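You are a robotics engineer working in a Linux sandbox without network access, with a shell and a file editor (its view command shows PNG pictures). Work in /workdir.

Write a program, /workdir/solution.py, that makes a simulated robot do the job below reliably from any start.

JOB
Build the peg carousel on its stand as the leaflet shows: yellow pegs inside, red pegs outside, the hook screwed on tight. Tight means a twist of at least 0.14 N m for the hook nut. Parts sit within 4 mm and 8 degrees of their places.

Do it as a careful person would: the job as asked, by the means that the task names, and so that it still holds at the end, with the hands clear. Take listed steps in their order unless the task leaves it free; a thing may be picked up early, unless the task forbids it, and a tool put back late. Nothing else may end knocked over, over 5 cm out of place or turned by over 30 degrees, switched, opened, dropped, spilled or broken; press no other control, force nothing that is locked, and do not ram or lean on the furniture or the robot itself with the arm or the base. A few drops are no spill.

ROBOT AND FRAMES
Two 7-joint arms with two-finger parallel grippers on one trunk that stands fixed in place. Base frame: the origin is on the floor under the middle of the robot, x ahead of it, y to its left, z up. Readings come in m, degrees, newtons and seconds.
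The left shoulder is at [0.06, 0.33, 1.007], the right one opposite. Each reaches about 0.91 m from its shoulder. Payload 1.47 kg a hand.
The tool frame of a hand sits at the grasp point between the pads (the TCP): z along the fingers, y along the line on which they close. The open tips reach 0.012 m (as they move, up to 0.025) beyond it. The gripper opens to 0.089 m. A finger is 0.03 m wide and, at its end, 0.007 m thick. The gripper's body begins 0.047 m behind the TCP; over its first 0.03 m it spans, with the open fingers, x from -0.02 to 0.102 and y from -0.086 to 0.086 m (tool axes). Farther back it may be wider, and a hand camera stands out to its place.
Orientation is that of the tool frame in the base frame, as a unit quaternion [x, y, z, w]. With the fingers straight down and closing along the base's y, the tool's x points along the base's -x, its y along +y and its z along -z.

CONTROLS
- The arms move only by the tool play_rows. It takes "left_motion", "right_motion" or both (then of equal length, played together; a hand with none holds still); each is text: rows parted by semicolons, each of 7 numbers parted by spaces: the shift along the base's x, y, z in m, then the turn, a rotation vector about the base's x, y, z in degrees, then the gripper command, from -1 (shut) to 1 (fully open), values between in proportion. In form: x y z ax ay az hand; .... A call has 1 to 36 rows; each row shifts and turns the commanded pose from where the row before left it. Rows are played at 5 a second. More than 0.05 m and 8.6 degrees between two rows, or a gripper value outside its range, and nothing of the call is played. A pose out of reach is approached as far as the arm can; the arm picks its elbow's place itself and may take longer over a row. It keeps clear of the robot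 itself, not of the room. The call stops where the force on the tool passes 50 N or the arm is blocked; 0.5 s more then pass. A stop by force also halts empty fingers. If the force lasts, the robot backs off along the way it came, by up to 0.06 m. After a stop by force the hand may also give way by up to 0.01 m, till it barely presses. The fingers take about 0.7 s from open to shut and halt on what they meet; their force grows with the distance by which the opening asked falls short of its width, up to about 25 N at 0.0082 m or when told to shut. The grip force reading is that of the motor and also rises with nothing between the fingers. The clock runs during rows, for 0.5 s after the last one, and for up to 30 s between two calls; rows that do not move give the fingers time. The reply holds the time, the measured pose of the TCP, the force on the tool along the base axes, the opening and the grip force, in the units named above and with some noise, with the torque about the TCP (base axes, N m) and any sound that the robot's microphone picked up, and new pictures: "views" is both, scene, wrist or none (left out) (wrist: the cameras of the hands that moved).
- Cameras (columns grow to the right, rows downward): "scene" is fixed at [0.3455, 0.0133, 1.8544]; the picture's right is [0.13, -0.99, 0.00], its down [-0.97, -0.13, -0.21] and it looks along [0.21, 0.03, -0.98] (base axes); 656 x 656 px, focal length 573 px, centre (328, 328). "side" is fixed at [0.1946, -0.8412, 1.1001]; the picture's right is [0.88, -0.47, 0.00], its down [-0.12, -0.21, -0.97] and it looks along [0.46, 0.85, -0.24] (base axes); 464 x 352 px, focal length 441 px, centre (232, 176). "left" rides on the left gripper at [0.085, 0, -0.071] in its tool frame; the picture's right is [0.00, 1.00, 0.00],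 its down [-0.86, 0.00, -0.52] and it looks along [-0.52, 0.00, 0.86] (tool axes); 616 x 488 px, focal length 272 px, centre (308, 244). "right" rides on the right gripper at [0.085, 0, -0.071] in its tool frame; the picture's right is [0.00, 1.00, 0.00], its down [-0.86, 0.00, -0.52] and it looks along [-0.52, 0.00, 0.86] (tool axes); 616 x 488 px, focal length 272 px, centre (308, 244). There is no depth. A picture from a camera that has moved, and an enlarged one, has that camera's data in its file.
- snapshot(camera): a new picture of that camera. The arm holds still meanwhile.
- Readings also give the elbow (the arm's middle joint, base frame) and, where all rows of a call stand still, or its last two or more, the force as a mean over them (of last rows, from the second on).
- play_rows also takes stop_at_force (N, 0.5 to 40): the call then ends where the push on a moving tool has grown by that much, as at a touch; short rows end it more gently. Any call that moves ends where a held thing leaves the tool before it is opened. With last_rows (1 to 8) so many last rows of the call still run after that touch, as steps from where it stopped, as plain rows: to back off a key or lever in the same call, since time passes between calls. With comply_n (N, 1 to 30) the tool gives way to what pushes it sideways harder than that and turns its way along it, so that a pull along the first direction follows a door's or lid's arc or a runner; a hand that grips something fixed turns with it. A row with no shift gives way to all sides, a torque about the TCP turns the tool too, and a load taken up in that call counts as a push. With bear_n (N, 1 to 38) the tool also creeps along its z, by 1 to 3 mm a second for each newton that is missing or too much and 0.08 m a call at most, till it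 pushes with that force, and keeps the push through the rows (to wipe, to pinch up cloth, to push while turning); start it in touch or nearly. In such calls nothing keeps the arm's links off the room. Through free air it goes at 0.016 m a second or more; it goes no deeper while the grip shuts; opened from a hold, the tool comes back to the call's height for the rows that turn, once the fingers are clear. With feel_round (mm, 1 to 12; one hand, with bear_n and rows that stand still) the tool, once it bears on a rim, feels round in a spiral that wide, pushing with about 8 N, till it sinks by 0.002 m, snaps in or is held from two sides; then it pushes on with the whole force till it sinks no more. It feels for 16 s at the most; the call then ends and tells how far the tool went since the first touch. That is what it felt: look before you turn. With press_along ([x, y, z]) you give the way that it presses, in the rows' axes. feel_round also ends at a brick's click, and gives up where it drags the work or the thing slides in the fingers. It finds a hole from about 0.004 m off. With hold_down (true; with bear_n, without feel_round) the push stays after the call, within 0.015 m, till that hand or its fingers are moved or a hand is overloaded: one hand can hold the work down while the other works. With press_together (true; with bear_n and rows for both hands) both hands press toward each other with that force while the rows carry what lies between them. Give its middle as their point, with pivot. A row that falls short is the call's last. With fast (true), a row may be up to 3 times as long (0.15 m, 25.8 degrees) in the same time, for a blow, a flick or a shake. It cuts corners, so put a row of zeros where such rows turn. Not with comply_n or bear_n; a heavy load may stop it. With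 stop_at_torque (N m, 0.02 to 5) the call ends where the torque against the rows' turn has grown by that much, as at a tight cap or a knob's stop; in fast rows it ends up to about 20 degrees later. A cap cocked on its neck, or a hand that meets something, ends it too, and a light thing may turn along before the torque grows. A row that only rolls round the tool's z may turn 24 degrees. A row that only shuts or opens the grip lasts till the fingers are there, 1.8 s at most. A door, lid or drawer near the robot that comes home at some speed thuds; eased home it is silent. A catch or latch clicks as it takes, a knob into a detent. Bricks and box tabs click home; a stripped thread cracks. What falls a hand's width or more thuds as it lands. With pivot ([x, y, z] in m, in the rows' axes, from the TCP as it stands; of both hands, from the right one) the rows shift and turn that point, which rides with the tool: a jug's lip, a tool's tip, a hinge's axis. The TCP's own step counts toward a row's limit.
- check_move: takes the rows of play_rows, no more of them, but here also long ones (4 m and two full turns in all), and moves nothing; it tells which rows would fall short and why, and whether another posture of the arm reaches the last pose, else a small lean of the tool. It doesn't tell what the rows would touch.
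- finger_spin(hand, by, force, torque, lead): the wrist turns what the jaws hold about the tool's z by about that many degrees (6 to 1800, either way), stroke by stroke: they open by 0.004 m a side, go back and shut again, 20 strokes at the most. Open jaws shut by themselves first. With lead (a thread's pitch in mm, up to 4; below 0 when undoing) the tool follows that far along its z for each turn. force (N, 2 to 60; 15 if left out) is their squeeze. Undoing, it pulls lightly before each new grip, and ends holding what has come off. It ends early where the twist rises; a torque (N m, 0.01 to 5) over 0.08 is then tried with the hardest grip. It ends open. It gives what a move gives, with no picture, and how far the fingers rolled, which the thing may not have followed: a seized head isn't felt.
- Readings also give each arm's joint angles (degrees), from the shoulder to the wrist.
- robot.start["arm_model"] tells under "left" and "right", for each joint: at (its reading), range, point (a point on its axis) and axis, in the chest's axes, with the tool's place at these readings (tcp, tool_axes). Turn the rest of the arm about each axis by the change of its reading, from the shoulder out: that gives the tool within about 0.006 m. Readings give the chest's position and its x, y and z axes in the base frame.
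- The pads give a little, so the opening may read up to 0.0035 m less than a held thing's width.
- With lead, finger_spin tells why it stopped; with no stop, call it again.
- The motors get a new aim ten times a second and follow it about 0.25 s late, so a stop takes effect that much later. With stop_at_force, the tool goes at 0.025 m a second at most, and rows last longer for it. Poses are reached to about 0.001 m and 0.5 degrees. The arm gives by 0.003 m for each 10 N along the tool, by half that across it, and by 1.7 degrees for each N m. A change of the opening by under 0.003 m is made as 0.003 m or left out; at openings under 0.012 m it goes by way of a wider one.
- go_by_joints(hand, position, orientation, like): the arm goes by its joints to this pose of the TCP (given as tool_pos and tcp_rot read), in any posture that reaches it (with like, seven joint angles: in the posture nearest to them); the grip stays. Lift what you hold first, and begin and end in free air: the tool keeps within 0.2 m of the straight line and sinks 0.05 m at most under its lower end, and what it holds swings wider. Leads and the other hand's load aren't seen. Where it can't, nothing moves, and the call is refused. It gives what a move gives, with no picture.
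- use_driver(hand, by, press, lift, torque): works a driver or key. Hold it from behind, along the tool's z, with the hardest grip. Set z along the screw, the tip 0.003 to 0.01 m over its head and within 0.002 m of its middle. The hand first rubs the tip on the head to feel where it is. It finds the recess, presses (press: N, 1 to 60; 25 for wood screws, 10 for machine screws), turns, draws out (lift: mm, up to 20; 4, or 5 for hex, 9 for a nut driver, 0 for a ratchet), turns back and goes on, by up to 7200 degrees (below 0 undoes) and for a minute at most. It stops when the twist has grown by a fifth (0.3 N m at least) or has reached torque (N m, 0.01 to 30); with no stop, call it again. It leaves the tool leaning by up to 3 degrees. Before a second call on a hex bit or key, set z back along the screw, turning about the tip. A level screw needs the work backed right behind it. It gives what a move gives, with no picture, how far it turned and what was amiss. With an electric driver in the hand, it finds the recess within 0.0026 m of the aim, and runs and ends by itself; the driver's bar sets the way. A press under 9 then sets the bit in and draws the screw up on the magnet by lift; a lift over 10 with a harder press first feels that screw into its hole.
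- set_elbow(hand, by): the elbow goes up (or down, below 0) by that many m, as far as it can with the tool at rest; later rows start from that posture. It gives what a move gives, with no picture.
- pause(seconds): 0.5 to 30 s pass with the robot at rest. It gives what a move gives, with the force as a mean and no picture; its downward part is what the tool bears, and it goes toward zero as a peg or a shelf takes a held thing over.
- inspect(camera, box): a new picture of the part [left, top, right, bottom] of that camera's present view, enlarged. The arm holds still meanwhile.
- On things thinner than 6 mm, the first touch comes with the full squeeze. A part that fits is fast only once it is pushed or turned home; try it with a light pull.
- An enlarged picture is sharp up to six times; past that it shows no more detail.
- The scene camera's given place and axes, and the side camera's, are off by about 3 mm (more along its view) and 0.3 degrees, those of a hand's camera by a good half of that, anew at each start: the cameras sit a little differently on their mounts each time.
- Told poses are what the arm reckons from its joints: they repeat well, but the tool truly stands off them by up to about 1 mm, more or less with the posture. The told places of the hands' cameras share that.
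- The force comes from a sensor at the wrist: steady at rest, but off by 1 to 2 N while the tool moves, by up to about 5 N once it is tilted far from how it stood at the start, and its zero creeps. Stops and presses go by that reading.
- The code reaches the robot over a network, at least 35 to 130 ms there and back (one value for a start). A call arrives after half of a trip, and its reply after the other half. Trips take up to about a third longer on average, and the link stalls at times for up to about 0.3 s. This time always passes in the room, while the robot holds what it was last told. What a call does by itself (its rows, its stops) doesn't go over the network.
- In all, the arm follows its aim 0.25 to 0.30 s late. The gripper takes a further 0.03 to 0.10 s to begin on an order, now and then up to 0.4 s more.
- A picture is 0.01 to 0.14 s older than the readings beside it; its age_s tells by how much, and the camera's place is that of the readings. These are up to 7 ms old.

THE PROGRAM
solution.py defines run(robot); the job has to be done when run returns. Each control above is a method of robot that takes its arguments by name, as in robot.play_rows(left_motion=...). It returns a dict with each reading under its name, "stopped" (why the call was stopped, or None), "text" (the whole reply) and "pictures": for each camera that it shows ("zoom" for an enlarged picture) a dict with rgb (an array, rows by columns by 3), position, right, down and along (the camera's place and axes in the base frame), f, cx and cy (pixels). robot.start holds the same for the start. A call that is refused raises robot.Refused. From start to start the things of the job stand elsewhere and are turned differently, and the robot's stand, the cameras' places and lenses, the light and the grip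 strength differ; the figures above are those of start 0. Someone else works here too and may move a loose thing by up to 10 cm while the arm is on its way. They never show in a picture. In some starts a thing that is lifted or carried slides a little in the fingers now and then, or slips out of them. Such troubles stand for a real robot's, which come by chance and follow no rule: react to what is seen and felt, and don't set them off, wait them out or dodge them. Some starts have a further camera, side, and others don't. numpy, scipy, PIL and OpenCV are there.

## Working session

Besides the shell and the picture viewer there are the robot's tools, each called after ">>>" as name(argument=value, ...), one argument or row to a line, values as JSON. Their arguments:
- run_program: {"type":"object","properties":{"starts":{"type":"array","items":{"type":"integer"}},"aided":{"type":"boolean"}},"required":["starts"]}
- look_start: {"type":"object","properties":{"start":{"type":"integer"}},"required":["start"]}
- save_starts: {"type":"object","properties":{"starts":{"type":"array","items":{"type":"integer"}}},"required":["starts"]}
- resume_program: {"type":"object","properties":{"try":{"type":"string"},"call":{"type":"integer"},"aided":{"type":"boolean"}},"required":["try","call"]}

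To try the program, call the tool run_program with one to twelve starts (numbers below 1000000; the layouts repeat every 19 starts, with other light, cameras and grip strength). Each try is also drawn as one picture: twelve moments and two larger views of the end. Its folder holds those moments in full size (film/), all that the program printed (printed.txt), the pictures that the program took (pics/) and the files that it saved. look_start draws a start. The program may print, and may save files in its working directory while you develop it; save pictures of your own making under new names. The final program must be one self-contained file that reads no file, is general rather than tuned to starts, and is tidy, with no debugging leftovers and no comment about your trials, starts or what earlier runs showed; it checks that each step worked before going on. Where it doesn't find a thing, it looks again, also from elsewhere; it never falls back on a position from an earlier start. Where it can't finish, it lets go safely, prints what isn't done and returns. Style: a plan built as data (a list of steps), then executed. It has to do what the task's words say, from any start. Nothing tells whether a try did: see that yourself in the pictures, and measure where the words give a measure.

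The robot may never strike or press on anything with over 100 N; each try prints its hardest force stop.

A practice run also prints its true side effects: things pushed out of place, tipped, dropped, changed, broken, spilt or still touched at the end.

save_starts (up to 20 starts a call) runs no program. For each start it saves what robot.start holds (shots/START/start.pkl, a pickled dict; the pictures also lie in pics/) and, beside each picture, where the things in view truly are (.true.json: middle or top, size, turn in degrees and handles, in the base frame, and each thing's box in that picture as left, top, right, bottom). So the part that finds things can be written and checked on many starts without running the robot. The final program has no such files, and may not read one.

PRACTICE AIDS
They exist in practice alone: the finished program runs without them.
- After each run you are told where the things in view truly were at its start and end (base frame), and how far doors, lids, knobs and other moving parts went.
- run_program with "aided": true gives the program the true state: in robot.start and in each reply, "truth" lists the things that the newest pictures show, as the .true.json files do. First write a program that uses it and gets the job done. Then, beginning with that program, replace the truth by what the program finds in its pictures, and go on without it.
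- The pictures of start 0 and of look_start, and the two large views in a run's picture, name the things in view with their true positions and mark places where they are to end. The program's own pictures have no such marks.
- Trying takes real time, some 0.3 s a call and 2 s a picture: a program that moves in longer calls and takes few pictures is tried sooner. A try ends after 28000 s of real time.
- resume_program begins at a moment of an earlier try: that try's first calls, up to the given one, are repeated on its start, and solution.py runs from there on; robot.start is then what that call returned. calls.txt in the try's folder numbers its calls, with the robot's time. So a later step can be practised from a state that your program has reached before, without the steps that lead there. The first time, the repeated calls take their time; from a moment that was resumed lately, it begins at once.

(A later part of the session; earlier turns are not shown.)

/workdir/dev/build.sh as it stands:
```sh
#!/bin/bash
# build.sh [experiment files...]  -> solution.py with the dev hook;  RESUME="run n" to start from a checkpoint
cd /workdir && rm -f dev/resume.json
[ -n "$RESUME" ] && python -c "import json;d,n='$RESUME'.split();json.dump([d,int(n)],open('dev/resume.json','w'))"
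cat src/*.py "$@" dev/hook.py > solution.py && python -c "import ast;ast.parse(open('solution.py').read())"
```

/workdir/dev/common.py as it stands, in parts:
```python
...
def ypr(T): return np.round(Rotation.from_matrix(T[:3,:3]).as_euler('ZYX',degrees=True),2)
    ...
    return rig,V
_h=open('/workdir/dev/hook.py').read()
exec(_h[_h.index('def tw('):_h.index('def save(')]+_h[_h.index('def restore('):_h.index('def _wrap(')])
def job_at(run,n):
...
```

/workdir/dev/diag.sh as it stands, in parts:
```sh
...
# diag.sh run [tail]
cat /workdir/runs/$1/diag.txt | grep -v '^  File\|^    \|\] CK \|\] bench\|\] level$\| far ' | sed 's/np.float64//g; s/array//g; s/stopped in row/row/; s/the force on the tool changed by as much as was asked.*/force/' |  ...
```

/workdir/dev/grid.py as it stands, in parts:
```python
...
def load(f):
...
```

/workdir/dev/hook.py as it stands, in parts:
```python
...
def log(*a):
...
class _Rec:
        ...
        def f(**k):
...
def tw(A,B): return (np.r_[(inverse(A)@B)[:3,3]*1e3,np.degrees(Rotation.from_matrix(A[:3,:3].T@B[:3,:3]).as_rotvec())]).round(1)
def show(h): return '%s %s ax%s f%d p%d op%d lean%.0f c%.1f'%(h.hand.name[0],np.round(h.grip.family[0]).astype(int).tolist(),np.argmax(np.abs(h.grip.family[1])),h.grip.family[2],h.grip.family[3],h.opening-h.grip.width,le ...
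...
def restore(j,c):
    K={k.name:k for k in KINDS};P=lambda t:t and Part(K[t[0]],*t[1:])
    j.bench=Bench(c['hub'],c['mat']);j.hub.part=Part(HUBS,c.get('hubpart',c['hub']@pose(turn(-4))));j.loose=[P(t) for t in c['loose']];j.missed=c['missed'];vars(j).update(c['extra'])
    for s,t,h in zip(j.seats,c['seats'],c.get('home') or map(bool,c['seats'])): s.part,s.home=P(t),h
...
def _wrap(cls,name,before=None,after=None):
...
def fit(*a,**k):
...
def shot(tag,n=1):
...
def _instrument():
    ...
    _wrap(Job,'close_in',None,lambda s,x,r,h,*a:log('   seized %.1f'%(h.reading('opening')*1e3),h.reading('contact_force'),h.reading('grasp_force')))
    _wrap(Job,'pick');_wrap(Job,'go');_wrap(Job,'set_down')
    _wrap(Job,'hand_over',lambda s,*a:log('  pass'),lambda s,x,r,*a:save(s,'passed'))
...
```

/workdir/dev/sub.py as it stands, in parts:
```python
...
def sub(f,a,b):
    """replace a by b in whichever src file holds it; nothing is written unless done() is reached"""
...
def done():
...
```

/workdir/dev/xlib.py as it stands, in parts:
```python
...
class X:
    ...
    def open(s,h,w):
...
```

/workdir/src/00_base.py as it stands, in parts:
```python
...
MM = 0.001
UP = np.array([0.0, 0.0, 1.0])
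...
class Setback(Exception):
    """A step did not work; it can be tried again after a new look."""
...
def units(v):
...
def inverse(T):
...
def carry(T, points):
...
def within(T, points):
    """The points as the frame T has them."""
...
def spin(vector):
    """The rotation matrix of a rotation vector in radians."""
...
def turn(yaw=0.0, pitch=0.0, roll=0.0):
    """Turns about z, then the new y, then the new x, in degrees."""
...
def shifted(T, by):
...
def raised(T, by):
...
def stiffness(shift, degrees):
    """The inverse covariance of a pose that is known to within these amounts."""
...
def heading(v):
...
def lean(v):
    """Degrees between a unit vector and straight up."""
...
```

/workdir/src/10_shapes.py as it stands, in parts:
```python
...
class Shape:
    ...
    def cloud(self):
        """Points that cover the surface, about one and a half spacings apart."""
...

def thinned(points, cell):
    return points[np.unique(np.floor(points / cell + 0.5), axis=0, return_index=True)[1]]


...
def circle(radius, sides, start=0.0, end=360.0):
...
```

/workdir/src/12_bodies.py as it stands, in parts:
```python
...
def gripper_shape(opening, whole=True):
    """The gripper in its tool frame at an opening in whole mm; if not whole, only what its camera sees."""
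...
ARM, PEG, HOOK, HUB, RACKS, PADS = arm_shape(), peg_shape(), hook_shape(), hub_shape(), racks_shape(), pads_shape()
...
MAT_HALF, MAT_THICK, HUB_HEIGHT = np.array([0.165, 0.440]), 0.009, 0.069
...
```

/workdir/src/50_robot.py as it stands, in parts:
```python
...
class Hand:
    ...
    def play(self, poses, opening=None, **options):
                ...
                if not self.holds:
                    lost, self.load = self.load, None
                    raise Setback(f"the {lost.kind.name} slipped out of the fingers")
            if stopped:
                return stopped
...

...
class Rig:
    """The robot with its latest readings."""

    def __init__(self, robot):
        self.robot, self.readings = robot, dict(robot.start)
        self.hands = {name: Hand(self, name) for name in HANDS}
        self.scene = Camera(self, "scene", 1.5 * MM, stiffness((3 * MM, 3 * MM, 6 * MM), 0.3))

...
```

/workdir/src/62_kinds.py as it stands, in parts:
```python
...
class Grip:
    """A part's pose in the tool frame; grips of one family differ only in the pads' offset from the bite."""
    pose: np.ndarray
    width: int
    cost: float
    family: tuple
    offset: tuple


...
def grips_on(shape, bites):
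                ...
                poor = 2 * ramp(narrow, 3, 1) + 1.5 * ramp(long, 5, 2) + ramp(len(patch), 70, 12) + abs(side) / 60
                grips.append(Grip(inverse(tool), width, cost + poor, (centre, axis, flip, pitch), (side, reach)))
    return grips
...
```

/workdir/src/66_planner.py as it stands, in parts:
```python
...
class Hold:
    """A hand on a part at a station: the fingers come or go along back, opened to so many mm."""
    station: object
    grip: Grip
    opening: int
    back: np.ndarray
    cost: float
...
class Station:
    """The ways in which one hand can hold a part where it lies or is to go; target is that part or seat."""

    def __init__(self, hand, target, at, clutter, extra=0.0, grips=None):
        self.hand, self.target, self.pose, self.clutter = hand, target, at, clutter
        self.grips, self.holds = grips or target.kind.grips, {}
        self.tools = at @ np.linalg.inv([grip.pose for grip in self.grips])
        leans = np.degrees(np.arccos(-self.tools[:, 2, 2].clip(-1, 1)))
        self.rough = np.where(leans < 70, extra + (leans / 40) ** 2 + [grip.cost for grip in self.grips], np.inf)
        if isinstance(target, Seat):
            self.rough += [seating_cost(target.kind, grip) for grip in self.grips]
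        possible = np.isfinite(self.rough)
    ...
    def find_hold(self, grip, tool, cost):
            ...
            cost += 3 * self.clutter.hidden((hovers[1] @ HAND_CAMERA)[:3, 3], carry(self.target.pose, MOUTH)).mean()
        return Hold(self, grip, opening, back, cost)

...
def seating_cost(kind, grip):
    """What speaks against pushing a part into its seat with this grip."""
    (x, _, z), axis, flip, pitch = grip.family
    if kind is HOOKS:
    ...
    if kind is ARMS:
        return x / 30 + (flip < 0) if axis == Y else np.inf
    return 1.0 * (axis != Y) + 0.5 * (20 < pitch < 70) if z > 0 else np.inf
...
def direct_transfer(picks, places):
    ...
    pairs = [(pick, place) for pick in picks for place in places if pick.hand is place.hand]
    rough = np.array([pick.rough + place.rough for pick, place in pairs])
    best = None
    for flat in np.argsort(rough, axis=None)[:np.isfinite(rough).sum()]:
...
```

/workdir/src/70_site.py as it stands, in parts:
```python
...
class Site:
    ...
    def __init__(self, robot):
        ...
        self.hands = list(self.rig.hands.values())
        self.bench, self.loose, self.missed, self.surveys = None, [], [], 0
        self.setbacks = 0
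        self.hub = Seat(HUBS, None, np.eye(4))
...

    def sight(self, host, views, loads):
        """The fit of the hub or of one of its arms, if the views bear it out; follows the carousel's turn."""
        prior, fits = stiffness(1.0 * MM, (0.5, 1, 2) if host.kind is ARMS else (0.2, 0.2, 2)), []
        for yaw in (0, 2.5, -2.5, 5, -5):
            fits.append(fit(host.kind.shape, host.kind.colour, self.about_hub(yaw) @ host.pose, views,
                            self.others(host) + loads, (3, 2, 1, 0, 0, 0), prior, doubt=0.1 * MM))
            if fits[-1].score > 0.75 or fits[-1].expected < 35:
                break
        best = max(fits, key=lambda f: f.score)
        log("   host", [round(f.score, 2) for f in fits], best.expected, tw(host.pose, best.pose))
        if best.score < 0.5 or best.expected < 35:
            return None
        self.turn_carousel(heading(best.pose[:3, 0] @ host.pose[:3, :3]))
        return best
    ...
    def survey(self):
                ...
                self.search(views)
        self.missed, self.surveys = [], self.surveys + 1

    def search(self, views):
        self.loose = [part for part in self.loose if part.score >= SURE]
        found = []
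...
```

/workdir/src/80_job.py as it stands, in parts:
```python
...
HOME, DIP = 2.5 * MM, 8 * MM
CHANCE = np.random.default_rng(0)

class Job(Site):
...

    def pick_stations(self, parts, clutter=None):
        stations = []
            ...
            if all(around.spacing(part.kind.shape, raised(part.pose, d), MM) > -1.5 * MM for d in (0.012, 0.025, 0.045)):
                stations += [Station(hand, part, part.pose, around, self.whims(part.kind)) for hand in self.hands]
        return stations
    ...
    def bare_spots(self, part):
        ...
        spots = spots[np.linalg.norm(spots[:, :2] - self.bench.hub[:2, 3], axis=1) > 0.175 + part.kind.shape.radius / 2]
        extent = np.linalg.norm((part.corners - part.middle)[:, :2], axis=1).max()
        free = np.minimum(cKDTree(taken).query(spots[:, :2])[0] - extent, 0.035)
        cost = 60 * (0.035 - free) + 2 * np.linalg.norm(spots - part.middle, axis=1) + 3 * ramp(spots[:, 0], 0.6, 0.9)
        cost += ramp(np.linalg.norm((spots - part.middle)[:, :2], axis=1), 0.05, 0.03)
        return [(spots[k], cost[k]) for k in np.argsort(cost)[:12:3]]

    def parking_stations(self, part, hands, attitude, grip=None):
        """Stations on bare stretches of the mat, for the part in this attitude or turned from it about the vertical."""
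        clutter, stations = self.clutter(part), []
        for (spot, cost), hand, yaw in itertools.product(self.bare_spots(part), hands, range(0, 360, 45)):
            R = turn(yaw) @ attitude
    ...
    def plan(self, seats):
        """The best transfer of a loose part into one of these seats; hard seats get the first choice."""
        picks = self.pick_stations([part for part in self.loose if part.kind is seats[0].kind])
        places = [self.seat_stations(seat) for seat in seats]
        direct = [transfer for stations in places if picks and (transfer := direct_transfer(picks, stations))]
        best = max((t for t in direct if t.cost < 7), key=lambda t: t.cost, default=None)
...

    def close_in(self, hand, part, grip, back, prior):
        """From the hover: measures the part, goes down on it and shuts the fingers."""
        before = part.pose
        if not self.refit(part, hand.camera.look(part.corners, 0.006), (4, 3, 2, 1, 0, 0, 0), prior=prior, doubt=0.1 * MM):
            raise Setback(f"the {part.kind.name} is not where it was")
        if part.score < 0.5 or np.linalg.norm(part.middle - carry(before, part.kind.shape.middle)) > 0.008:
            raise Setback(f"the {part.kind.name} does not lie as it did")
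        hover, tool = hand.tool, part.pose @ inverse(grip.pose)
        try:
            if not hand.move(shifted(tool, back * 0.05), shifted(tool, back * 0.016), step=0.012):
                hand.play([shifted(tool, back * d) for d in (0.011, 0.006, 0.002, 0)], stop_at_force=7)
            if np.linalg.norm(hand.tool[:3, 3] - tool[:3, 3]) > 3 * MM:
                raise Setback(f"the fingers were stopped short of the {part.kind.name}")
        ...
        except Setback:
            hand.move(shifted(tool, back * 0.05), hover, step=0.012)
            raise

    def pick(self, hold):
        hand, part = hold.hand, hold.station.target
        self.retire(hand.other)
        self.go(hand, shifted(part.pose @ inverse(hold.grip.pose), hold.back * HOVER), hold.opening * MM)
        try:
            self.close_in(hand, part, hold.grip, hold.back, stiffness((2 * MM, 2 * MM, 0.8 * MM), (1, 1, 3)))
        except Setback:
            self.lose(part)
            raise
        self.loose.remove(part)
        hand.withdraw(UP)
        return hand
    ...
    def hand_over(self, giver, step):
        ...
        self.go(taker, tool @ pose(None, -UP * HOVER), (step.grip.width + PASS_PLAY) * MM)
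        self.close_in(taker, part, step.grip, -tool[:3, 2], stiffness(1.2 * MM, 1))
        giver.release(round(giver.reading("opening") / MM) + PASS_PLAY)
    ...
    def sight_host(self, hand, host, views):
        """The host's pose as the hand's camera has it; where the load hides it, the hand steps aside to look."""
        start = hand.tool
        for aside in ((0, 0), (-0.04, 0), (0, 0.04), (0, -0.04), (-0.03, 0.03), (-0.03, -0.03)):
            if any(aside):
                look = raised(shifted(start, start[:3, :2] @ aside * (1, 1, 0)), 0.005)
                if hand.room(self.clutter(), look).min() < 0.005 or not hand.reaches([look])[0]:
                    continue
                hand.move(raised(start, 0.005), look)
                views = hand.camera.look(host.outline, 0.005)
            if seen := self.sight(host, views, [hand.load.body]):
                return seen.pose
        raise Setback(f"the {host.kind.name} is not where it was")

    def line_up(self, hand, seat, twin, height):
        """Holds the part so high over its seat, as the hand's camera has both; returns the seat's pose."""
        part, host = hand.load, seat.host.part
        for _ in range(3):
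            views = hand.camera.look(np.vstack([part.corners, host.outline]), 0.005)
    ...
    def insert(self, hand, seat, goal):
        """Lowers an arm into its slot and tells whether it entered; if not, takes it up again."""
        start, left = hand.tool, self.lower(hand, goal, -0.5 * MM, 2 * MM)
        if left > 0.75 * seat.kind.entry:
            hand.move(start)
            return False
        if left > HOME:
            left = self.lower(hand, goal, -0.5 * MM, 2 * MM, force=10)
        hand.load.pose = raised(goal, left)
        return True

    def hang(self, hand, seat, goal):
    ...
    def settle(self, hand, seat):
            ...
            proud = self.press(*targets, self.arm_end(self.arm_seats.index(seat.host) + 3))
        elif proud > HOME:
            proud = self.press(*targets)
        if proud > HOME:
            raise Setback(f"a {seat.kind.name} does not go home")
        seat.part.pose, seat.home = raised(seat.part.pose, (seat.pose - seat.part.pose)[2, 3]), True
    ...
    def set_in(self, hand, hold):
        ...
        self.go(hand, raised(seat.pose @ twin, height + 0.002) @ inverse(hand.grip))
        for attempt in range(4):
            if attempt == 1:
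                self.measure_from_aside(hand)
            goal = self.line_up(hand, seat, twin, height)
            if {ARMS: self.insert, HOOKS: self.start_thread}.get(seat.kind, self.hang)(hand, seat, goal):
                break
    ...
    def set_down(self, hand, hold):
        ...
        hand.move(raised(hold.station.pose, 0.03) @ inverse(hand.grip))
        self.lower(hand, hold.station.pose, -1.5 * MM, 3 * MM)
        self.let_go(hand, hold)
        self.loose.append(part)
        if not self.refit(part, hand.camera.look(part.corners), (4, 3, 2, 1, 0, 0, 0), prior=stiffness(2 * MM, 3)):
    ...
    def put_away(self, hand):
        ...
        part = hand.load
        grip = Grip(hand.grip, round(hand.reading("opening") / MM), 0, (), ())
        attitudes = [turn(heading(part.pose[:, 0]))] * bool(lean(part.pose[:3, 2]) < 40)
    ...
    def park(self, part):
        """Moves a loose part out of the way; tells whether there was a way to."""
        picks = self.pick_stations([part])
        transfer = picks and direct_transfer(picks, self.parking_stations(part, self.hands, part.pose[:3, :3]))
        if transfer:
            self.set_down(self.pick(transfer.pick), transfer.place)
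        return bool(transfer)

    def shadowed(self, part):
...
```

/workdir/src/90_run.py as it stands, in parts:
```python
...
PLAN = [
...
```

```bash
cd /workdir && cat dev/t_plan2.py | head -60; ls runs | tr '\n' ' '; python - <<'E'
import json
j=json.load(open('shots/1/pics/'+sorted(f for f in __import__('os').listdir('shots/1/pics') if 'scene' in f and 'true' in f)[0]))
print(json.dumps(j)[:900])
E
```

```text
exec(open('/workdir/dev/common.py').read())
j=job_at('010_',200)
h=[p for p in j.loose if p.kind is HOOKS]
pk=j.pick_stations(h);pl=j.seat_stations(j.groups['the stud'][0])
F={n:best_holds([s for s in pk if s.hand.name==n],24) for n in HANDS};L={n:best_holds([s for s in pl if s.hand.name==n],24) for n in HANDS}
print({n:len(v) for n,v in F.items()},{n:[show(x) for x in v] for n,v in L.items()})
G=list({id(x.grip):x.grip for x in L['right']+L['left']}.values())
for f in F['left']: print(show(f),f.grip.offset,[round(passing_room(HOOK,f.grip,g)*1e3,1) for g in G])
002_start0 003_start0 004_start0 005_start0 006_start0 007_start0 008_start14 008_start16 008_start17 008_start2 008_start6 008_start7 009_start0 010_start0 011_start0 013_start0 014_start0 015_start0 016_start0 017_start0 018_start0 019_start0 020_start0 021_start0 023_start0 024_start0 025_start0 026_start0 027_start0 028_start0 029_start0 030_start0 031_start0 032_start0 034_start1 034_start3 034_start4 034_start5 {"time_s": 0.0, "things": [{"name": "carousel arm", "centre": [0.675, 0.44, 0.768], "size": [0.119, 0.019, 0.032], "yaw": 0.0, "tilt": 0, "foot_top_z": [0.752, 0.784], "box": [98, 189, 146, 251]}, {"name": "hanging peg", "centre": [0.583, -0.371, 0.779], "size": [0.02, 0.016, 0.061], "yaw": -134.0, "tilt": 0, "foot_top_z": [0.749, 0.81], "box": [526, 482, 547, 501]}, {"name": "hanging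 peg", "centre": [0.782, -0.229, 0.779], "size": [0.02, 0.016, 0.061], "yaw": 164.0, "tilt": 0, "foot_top_z": [0.749, 0.81], "box": [495, 329, 513, 353]}, {"name": "carousel arm", "centre": [0.671, 0.376, 0.771], "size": [0.119, 0.019, 0.032], "yaw": -179.0, "tilt": 0, "foot_top_z": [0.755, 0.787], "box": [127, 205, 174, 265]}, {"name": "hanging peg", "centre": [0.61, -0.052, 0.779], "size": [0.02, 0.016, 0.061], "yaw": 27.0, "tilt": 0, "foot_top_z": [0.749, 0.81], "box": [349, 367, 360, 389]}, {"name": "han
```

```bash
cd /workdir && python - <<'E'
exec(open('dev/common.py').read())
for r in ('034_start3','034_start4'):
    j=job_at(r,10**6)
    print(r,j.hub.part.pose[:3,3])
    for s in j.arm_seats: print('  ',tw(s.pose,s.part.pose))
E
ls runs/034_start4 | tr '\n' ' '; grep -n "host\|SETBACK" runs/034_start4/diag.txt | sed 's/np.float64//g' | cut -c1-120 | sed -n 8,50p
```

```text
034_start3 [0.5799 0.0401 0.8178]
   [ 0.1 -0.   0.1 -0.4  1.5 -0. ]
   [-0.1  0.   0.   0.2  2.   2. ]
   [-0.1 -0.  -0.  -0.7  2.2  1. ]
   [ 0.2  0.1  0.1 -0.1  2.   0.6]
   [0.3 0.2 0.  1.1 1.7 1.3]
   [ 0.2  0.1  0.   0.7  1.5 -0.4]
034_start4 [0.6798 0.0396 0.8175]
   [ 0.  -0.   0.1 -0.3  1.4 -0.3]
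   [ 0.   0.1 -0.  -0.7  2.2 -0. ]
   [ 0.2  0.1  0.  -0.6  1.6  0.2]
   [ 0.2 -0.1  0.   0.3  2.3 -0.2]
   [ 0.3 -0.2  0.1  0.7  2.  -0.2]
   [ 0.2 -0.2  0.1  1.6  2.  -0.8]
calls.txt ck diag.txt film film.png fits log.pk pics printed.txt solution.py 104:[205 366]    host [0.67] 16 [-0.9  0.   0.7 -0.   0.   0.1]
105:[207 368]    host [0.91] 60 [-1.1 -0.4  0.2  0.  -0.  -0.4]
116:[222 394]    host [0.81] 22 [-0.9 -0.4  0.1 -0.   0.   0. ]
117:[223 396]    host [0.0] 0 [0. 0. 0. 0. 0. 0.]
118:[224 397]    host [0.0] 0 [0. 0. 0. 0. 0. 0.]
119:[225 399]    host [0.0] 0 [0. 0. 0. 0. 0. 0.]
120:[225 399] SETBACK in line_up : the hub is not where it was
155:[325 554]    host [0.91] 49 [-0.9 -0.2 -0.1  0.  -0.  -0. ]
179:[359 627]    host [0.67, 0.69, 0.68, 0.57, 0.64] 40 [-0.3 -0.5 -0.3 -0.   0.   2.4]
212:[436 816]    host [0.88] 203 [-0.2  0.   0.8 -0.1 -0.4  0.4]
219:[446 826]    host [0.82] 187 [-0.4 -0.2  0.6  0.  -0.5  0.5]
231:[461 864]    host [0.93] 239 [-0.7 -0.5  0.9 -0.2 -0.8 -0.7]
238:[471 874]    host [0.81] 222 [-0.6 -0.2  0.9 -0.2 -1.   0. ]
250:[487 915]    host [0.32, 0.93] 165 [ 0.4  1.5  1.2 -0.4 -1.   2.1]
257:[497 925]    host [0.76] 197 [ 0.3  0.4  0.4 -0.4 -0.7 -0.1]
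271:[514 968]    host [0.49, 0.02, 0.74, 0.08, 0.19] 166 [ 0.5 -2.3  1.1  0.7 -0.4 -1.4]
278:[526 980]    host [0.68, 0.01, 0.75] 190 [ 0.6 -2.   1.3 -0.2 -0.4 -1.1]
291:[542 1018]    host [0.06, 0.27, 0.01, 0.04, 0.01] 242 [-0.6  1.4  0.1 -0.1 -0.2  0.8]
292:[544 1020]    host [0.24, 0.43, 0.04, 0.13, 0.05] 225 [-0.6  2.   1.2 -0.9 -0.2  1. ]
293:[546 1021]    host [0.42, 0.22, 0.1, 0.06, 0.11] 226 [-1.   0.7  1.4 -0.3 -0.6  0.4]
294:[548 1023]    host [0.15, 0.37, 0.06, 0.14, 0.03] 242 [-0.   1.7  0.9 -0.7 -0.1  1. ]
295:[550 1025]    host [0.35, 0.13, 0.07, 0.06, 0.05] 249 [-0.   0.6  0.4 -0.  -0.2  0.3]
296:[550 1025] SETBACK in line_up : the arm is not where it was
321:[595 1102]    host [0.49, 0.07, 0.01, 0.0, 0.01] 234 [-1.2  0.8  1.4 -0.7 -0.5 -0. ]
322:[597 1104]    host [0.55, 0.15, 0.03, 0.1, 0.03] 245 [-1.3  1.4  1.  -0.5 -0.4 -0.2]
329:[610 1116]    host [0.55, 0.14, 0.06, 0.08, 0.03] 217 [-1.1  1.1  0.8 -0.6 -0.3  0.1]
339:[620 1142] SETBACK in close_in : the yellow peg is not where it was
359:[673 1227]    host [0.3, 0.02, 0.16, 0.01, 0.06] 240 [-1.2 -1.4 -0.3  0.4 -0.4 -0. ]
360:[675 1228]    host [0.77] 226 [-1.5 -1.3  1.5  0.3 -0.9  0. ]
367:[688 1241]    host [0.46, 0.03, 0.13, 0.04, 0.07] 220 [-0.8 -1.9  0.5  0.5 -0.7  0.3]
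369:[691 1251]    host [0.9] 199 [-0.7  0.4  0.7  0.4 -0.3  0.5]
382:[707 1291]    host [0.83] 90 [-0.2 -0.3  0.3  0.1 -0.4 -0.3]
389:[717 1301]    host [0.79] 170 [-0.2 -0.3  0.8 -0.  -0.4  0.5]
403:[734 1340]    host [0.79] 172 [ 0.6 -0.8  0.6  0.3 -0.3 -1.3]
410:[746 1352]    host [0.7, 0.19, 0.16, 0.09, 0.07] 181 [ 0.6 -0.4  0.5  0.1 -0.2  0. ]
424:[764 1397]    host [0.75, 0.02, 0.76] 176 [ 0.6 -0.9  0.6 -0.5 -1.  -0.6]
431:[774 1407]    host [0.77] 169 [-0.4 -0.3  1.  -0.3 -1.2  0.2]
445:[791 1444]    host [0.48, 0.78] 81 [-1.4  0.4  0.1 -0.2 -0.5  1.8]
452:[801 1454]    host [0.8] 169 [-1.3 -0.3  0.5 -0.1 -0.7 -0.2]
466:[819 1495]    host [0.47, 0.14, 0.0, 0.01, 0.0] 169 [-0.9  0.7  1.2 -0.4 -0.4 -0.2]
467:[821 1496]    host [0.26, 0.1, 0.02, 0.1, 0.02] 174 [-1.   1.6  1.2 -0.2 -0.3 -0.8]
468:[823 1498]    host [0.32, 0.21, 0.13, 0.05, 0.06] 172 [-1.7  0.   0.9 -0.5 -0.5  0. ]
469:[825 1500]    host [0.32, 0.17, 0.01, 0.1, 0.0] 186 [-2.2  1.   1.   0.2 -0.4  0. ]
```

```bash
cd /workdir && cp -r src bak/src_034 && cat > /tmp/e1.py <<'E'
exec(open('dev/sub.py').read())
# --- grips know where they touch
sub('62','''    """A part's pose in the tool frame; grips of one family differ only in the pads' offset from the bite."""
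    pose: np.ndarray
    width: int
    cost: float
    family: tuple
    offset: tuple
''','''    """A part's pose in the tool frame and, in that frame, the middle of the pads' touch.

    Grips of one family differ only in the pads' offset from the bite.
    """
    pose: np.ndarray
    width: int
    touch: np.ndarray = (0, 0, 0.018)
    cost: float = 0.0
    family: tuple = ()
    offset: tuple = ()
''')
sub('62','''                grips.append(Grip(inverse(tool), width, cost + poor, (centre, axis, flip, pitch), (side, reach)))''',
'''                touch = np.array([patch[:, 0].mean(), 0, patch[:, 1].mean() + tip]) * MM
                grips.append(Grip(inverse(tool), width, touch, cost + poor, (centre, axis, flip, pitch), (side, reach)))''')
# --- canted stations
sub('66','''    station: object
    grip: Grip
    opening: int''','''    station: object
    grip: Grip
    tool: np.ndarray
    opening: int''')
sub('66','''    """The ways in which one hand can hold a part where it lies or is to go; target is that part or seat."""

    def __init__(self, hand, target, at, clutter, extra=0.0, grips=None):
        self.hand, self.target, self.pose, self.clutter = hand, target, at, clutter
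        self.grips, self.holds = grips or target.kind.grips, {}
        self.tools = at @ np.linalg.inv([grip.pose for grip in self.grips])
''','''    """The ways in which one hand can hold a part where it lies or is to go; target is that part or seat.

    With a cant the pads meet the part askew by so many degrees, and square it up as they shut.
    """

    def __init__(self, hand, target, at, clutter, extra=0.0, grips=None, cant=0):
        self.hand, self.target, self.pose, self.clutter, self.cant = hand, target, at, clutter, cant
        self.grips, self.holds, askew = grips or target.kind.grips, {}, turn(roll=cant)
        self.tools = np.array([at @ inverse(grip.pose) @ pose(askew, grip.touch - askew @ grip.touch) for grip in self.grips])
''')
sub('66','return Hold(self, grip, opening, back, cost)','return Hold(self, grip, tool, opening, back, cost)')
sub('66','''    (x, _, z), axis, flip, pitch = grip.family''','''    (_, _, z), axis, flip, pitch = grip.family''')
sub('66','''        return x / 30 + (flip < 0) if axis == Y else np.inf''','''        return within(grip.pose, grip.touch)[0] / 0.02 + (flip < 0) if axis == Y else np.inf''')
sub('80','''    def pick_stations(self, parts, clutter=None):''','''    def pick_stations(self, parts, clutter=None, cants=(0,)):''')
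sub('80','''                stations += [Station(hand, part, part.pose, around, self.whims(part.kind)) for hand in self.hands]''',
'''                stations += [Station(hand, part, part.pose, around, self.whims(part.kind) + abs(cant) / 5, cant=cant)
                             for hand in self.hands for cant in cants]''')
# --- pick
sub('80','''    def close_in(self, hand, part, grip, back, prior):
        """From the hover: measures the part, goes down on it and shuts the fingers."""
        before = part.pose
        if not self.refit(part, hand.camera.look(part.corners, 0.006), (4, 3, 2, 1, 0, 0, 0), prior=prior, doubt=0.1 * MM):
            raise Setback(f"the {part.kind.name} is not where it was")
        if part.score < 0.5 or np.linalg.norm(part.middle - carry(before, part.kind.shape.middle)) > 0.008:
            raise Setback(f"the {part.kind.name} does not lie as it did")
        hover, tool = hand.tool, part.pose @ inverse(grip.pose)
        try:
            if not hand.move(shifted(tool, back * 0.05), shifted(tool, back * 0.016), step=0.012):
                hand.play([shifted(tool, back * d) for d in (0.011, 0.006, 0.002, 0)], stop_at_force=7)
''','''    def recognise(self, hand, part, prior, least=0):
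        """Measures a part from nearby, if so much of it is in sight; it has to be about where it was."""
        views = hand.camera.look(part.corners, 0.006)
        found = fit(part.kind.shape, part.kind.colour, part.pose, views, self.others(part), prior=prior, doubt=0.1 * MM)
        log("   refit", part.kind.name, "%.2f" % found.score, found.expected, tw(part.pose, found.pose)); shot("refit")
        if found.expected < least:
            return
        if found.score < 0.5 or np.linalg.norm(carry(found.pose, part.kind.shape.middle) - part.middle) > 0.008:
            self.lose(part)
            raise Setback(f"the {part.kind.name} is not where it was")
        part.pose, part.score = found.pose, found.score

    def close_in(self, hand, part, grip, tool, back):
        """Goes in on the part from the hover and shuts the fingers."""
        hover = hand.tool
        try:
            if not hand.move(shifted(tool, back * 0.055), shifted(tool, back * 0.035), step=0.012):
                hand.play([shifted(tool, back * d * MM) for d in (*range(30, 0, -5), 2, 0)], stop_at_force=7)
''')
sub('80','''            hand.move(shifted(tool, back * 0.05), hover, step=0.012)
            raise

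    def pick(self, hold):
        hand, part = hold.hand, hold.station.target
        self.retire(hand.other)
        self.go(hand, shifted(part.pose @ inverse(hold.grip.pose), hold.back * HOVER), hold.opening * MM)
        try:
            self.close_in(hand, part, hold.grip, hold.back, stiffness((2 * MM, 2 * MM, 0.8 * MM), (1, 1, 3)))
        except Setback:
            self.lose(part)
            raise
        self.loose.remove(part)
''','''            hand.move(shifted(tool, back * 0.055), hover, step=0.012)
            self.lose(part)
            raise

    def pick(self, hold):
        """Takes up a loose part, after a close look at it and at what the fingers will pass."""
        hand, part, lying = hold.hand, hold.station.target, stiffness((2 * MM, 2 * MM, 0.8 * MM), (1, 1, 3))
        self.retire(hand.other)
        self.go(hand, shifted(hold.tool, hold.back * HOVER), hold.opening * MM)
        self.recognise(hand, part, lying)
        for other in self.loose * (self.setbacks < 3):
            passed = [(gripper_shape(hold.opening), shifted(hold.tool, hold.back * d)) for d in (0, 0.025)]
            if other is not part and not apart(Clutter([other.body], None), passed, 7 * MM):
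                self.recognise(hand, other, lying, 80)
        hold = Station(hand, part, part.pose, self.clutter(part), 0, [hold.grip], hold.station.cant).hold(0)
        if not hold:
            raise Setback(f"the fingers have no room at the {part.kind.name}")
        if abs(hold.opening * MM - hand.asked) > 2.5 * MM:
            hand.play([], hold.opening * MM)
        self.close_in(hand, part, hold.grip, hold.tool, hold.back)
        self.loose.remove(part)
''')
sub('80','''        self.close_in(taker, part, step.grip, -tool[:3, 2], stiffness(1.2 * MM, 1))''',
'''        self.recognise(taker, part, stiffness(1.2 * MM, 1))
        self.close_in(taker, part, step.grip, part.pose @ inverse(step.grip.pose), -tool[:3, 2])''')
sub('80','''grip = Grip(hand.grip, round(hand.reading("opening") / MM), 0, (), ())''','''grip = Grip(hand.grip, round(hand.reading("opening") / MM))''')
# --- host sighting
sub('70','''        prior, fits = stiffness(1.0 * MM, (0.5, 1, 2) if host.kind is ARMS else (0.2, 0.2, 2)), []
        for yaw in (0, 2.5, -2.5, 5, -5):
            fits.append(fit(host.kind.shape, host.kind.colour, self.about_hub(yaw) @ host.pose, views,
                            self.others(host) + loads, (3, 2, 1, 0, 0, 0), prior, doubt=0.1 * MM))
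            if fits[-1].score > 0.75 or fits[-1].expected < 35:
                break
        best = max(fits, key=lambda f: f.score)
        log("   host", [round(f.score, 2) for f in fits], best.expected, tw(host.pose, best.pose))
        if best.score < 0.5 or best.expected < 35:
            return None
''','''        prior, fits = stiffness(1.5 * MM, (0.7, 1, 2) if host.kind is ARMS else (0.2, 0.2, 2)), []
        for wide, yaw in itertools.product(((), (7, 5, 4)), (0, 2.5, -2.5, 5, -5)):
            fits.append(fit(host.kind.shape, host.kind.colour, self.about_hub(yaw) @ host.pose, views,
                            self.others(host) + loads, (*wide, 3, 2, 1, 0, 0, 0), prior, doubt=0.1 * MM))
            if fits[-1].score > 0.75 or fits[-1].expected < least:
                break
        best = max(fits, key=lambda f: f.score)
        log("   host", [round(f.score, 2) for f in fits], best.expected, tw(host.pose, best.pose))
        if best.score < 0.5 or best.expected < least:
            return None
''')
sub('70','def sight(self, host, views, loads):','def sight(self, host, views, loads, least=35):')
sub('80','''        start = hand.tool
        for aside in ((0, 0), (-0.04, 0), (0, 0.04), (0, -0.04), (-0.03, 0.03), (-0.03, -0.03)):
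''','''        start, first, loads = hand.tool, views, [hand.load.body]
        for aside in ((0, 0), (-0.04, 0), (0, 0.04), (0, -0.04), (-0.03, 0.03), (-0.03, -0.03)):
''')
sub('80','''                return seen.pose
        raise Setback(f"the {host.kind.name} is not where it was")
''','''                return seen.pose
        if seen := self.sight(host, first, loads, 12):
            return seen.pose
        if host.kind is not HUBS:
            raise Setback(f"the {host.kind.name} is not where it was")
        return host.pose
''')
# --- insertion
sub('80','''        start, left = hand.tool, self.lower(hand, goal, -0.5 * MM, 2 * MM)
        if left > 0.75 * seat.kind.entry:
            hand.move(start)
            return False
        if left > HOME:
            left = self.lower(hand, goal, -0.5 * MM, 2 * MM, force=10)
        hand.load.pose = raised(goal, left)
        return True
''','''        start = hand.tool
        self.lower(hand, goal, -0.5 * MM, 2 * MM)
        self.measure_load(hand, hand.camera.look(hand.load.corners))
        beside, proud, askew = seat.misfit(hand.load.pose, goal)
        log("   inserted: beside %.1f proud %.1f askew %.1f" % (beside * 1e3, proud * 1e3, askew))
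        if proud > 7 * MM or beside > 4 * MM:
            hand.move(raised(start, 0.005), step=0.012)
            return False
        hand.load.pose = raised(goal, proud)
        return True
''')
sub('80','''        for attempt in range(4):
            if attempt == 1:
                self.measure_from_aside(hand)
            goal = self.line_up(hand, seat, twin, height)
''','''        for attempt, aside in enumerate(TRIES):
            if attempt == 1:
                self.measure_from_aside(hand)
            goal = shifted(self.line_up(hand, seat, twin, height), seat.pose[:3, :2] @ aside)
            hand.home_in(raised(goal, seat.kind.entry + 3 * MM) @ inverse(hand.grip))
''')
sub('80','''CHANCE = np''','''TRIES = np.array([(0, 0), (0, 0), (0, 1.2), (0, -1.2), (1.4, 0), (-1.4, 0)]) * MM
CHANCE = np''')
sub('80','''        if proud > HOME:
            raise Setback(f"a {seat.kind.name} does not go home")
        seat.part.pose, seat.home = raised(seat.part.pose, (seat.pose - seat.part.pose)[2, 3]), True
''','''        if proud > HOME + MM:
            raise Setback(f"a {seat.kind.name} does not go home")
        seat.part.pose, seat.home = pose(turn(heading(seat.part.pose[:, 0])), seat.pose[:3, 3]), True
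''')
# --- setting down
sub('80','''        self.lower(hand, hold.station.pose, -1.5 * MM, 3 * MM)
        self.let_go(hand, hold)
''','''        if self.lower(hand, hold.station.pose, -1.5 * MM, 3 * MM) > 6 * MM:
            self.missed.append(part.middle)
            hand.withdraw(UP)
            raise Setback(f"something lies where the {part.kind.name} was to be set down")
        self.let_go(hand, hold)
''')
sub('80','''        extent = np.linalg.norm((part.corners - part.middle)[:, :2], axis=1).max()
''','''        taken = np.vstack([taken, *(point[:2] + circle(0.04, 8) for point in self.missed)])
        extent = np.linalg.norm((part.corners - part.middle)[:, :2], axis=1).max()
''')
sub('80','''        cost += ramp(np.linalg.norm((spots - part.middle)[:, :2], axis=1), 0.05, 0.03)
''','''        cost += ramp(np.linalg.norm((spots - part.middle)[:, :2], axis=1), 0.05, 0.03)
        cost += ramp((MAT_HALF - abs(within(self.bench.mat, spots)[:, :2])).min(1) - extent, 0.05, 0)
''')
sub('70','''        self.missed, self.surveys = [], self.surveys + 1
''','''        self.missed, self.surveys = [], self.surveys + 1
        if any(map(self.lacking, KINDS)) and self.setbacks < 2:
            raise Setback("not all the parts are in sight")
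''')
sub('dev/hook.py',"_wrap(Job,'pick');","_wrap(Job,'pick');_wrap(Job,'recognise');")
done()
E
cat dev/sub.py; python /tmp/e1.py && echo ok
```

```text
import glob,atexit,sys
_pending={}
def sub(f,a,b):
    """replace a by b in whichever src file holds it; nothing is written unless done() is reached"""
    fs=[x for x in (glob.glob('/workdir/src/*.py') if '/' not in f else [f])]
    hits=[x for x in fs if a in _pending.get(x,open(x).read())]
    if len(hits)>1: hits=[x for x in hits if '/src/'+f in x]
    assert len(hits)==1,('FILES',hits,a[:80])
    s=_pending.get(hits[0],open(hits[0]).read()); assert s.count(a)==1,('COUNT',s.count(a),a[:80]); _pending[hits[0]]=s.replace(a,b)
def done():
    for f,s in _pending.items(): open(f,'w').write(s)
    print('edited',[f.split('/')[-1] for f in _pending]);_pending.clear()
edited ['62_kinds.py', '66_planner.py', '80_job.py', '70_site.py', 'hook.py']
ok
```

```bash
cd /workdir && cat > /tmp/e2.py <<'E'
exec(open('dev/sub.py').read())
sub('50','''                    lost, self.load = self.load, None
''','''                    lost, self.load = self.load, None
                    self.rig.missed.append(lost.middle)
''')
sub('50','''    """The robot with its latest readings."""
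''','''    """The robot with its latest readings, and the places where parts have gone missing."""
''')
sub('50','''        self.robot, self.readings = robot, dict(robot.start)
''','''        self.robot, self.readings, self.missed = robot, dict(robot.start), []
''')
sub('70','self.bench, self.loose, self.missed, self.surveys = None, [], [], 0\n        self.setbacks = 0','self.bench, self.loose, self.missed = None, [], self.rig.missed\n        self.surveys = self.setbacks = 0')
sub('70','        self.missed, self.surveys = [], self.surveys + 1\n','        self.missed.clear()\n        self.surveys += 1\n')
sub('dev/hook.py',"j.missed=c['missed']","j.missed[:]=c['missed']")
sub('10','''

def thinned(points, cell):''','''
    def at_rest(self, R):
        """The attitude nearest to R in which the shape lies still on a level top."""
        normals, offsets = np.split(ConvexHull(self.corners).equations, [3], axis=1)
        centre = self.cloud.mean(0)
        feet = centre - normals * (normals @ centre[:, None] + offsets)
        steady = normals[(normals @ feet.T + offsets).max(0) < 1e-7] @ R.T
        down = steady[steady[:, 2].argmin()]
        return spin(units(np.cross(UP, down)) * np.radians(lean(-down))) @ R


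def thinned(points, cell):''')
sub('80','''        clutter, stations = self.clutter(part), []
''','''        clutter, attitude, stations = self.clutter(part), part.kind.shape.at_rest(attitude), []
''')
sub('80','''        picks = self.pick_stations([part for part in self.loose if part.kind is seats[0].kind])
        places = [self.seat_stations(seat) for seat in seats]
        direct''','''        parts = [part for part in self.loose if part.kind is seats[0].kind]
        places = [self.seat_stations(seat) for seat in seats]
        return next(filter(None, (self.transfer(self.pick_stations(parts, cants=cants), places) for cants in CANTS)), None)

    def transfer(self, picks, places):
        direct''')
sub('80','''        picks = self.pick_stations([part])
        transfer = picks and direct_transfer(picks, self.parking_stations(part, self.hands, part.pose[:3, :3]))
        if transfer:
            self.set_down(self.pick(transfer.pick), transfer.place)
        return bool(transfer)
''','''        places = self.parking_stations(part, self.hands, part.pose[:3, :3])
        for cants in CANTS:
            if transfer := direct_transfer(self.pick_stations([part], cants=cants), places):
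                self.set_down(self.pick(transfer.pick), transfer.place)
                return True
        return False
''')
sub('80','''CHANCE = np''','''CANTS = (0,), (-7, 7, -14, 14)
CHANCE = np''')
sub('66','''    rough = np.array([pick.rough + place.rough for pick, place in pairs])
''','''    rough = np.array([pick.rough + place.rough for pick, place in pairs], ndmin=2)
''')
done()
E
python /tmp/e2.py && cat > dev/xs.py <<'E'

PLAN[2:]=[]
E
python - <<'E'
exec(open('dev/common.py').read())
for s,n in ((ARM,'arm'),(PEG,'peg'),(HOOK,'hook')):
    print(n,[ypr(pose(s.at_rest(R))).round(1).tolist() for R in (np.eye(3),turn(0,0,90),turn(0,0,180),turn(0,80,0),turn(0,30,20))])
j=job_at('034_start1',10**6)
seats=[s for s in j.arm_seats if not s.part];t=time.time();r=j.plan(seats);print(time.time()-t, r and (show(r.pick),r.pick.station.cant,show(r.place),[q.cost for q in r.passes]))
E
```

```text
edited ['50_robot.py', '70_site.py', 'hook.py', '10_shapes.py', '80_job.py', '66_planner.py']
arm [[0.0, 10.6, 0.0], [0.0, 0.0, 90.0], [0.0, 0.0, 180.0], [0.0, 90.0, 0.0], [0.6, 8.8, 21.8]]
peg [[0.0, 0.0, 0.0], [0.0, 0.0, 86.2], [0.0, 0.0, 180.0], [0.0, 83.8, 0.0], [-5.4, 0.0, -0.0]]
hook [[0.0, 0.0, 0.0], [-0.4, -2.2, 109.4], [1.6, -2.2, 109.4], [130.4, 82.6, 130.8], [-5.4, 0.0, -0.0]]
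5.068915367126465 ('l [12, 0, 6] ax1 f1 p15 op13 lean26 c2.2', 7, 'l [12, 0, 6] ax1 f1 p15 op10 lean15 c6.1', [])<sys>:0: UserWarning: Gimbal lock detected. Setting third angle to zero since it is not possible to uniquely determine all angles.
```

```bash
cd /workdir && dev/build.sh dev/xs.py
```

```text
(no output)
```

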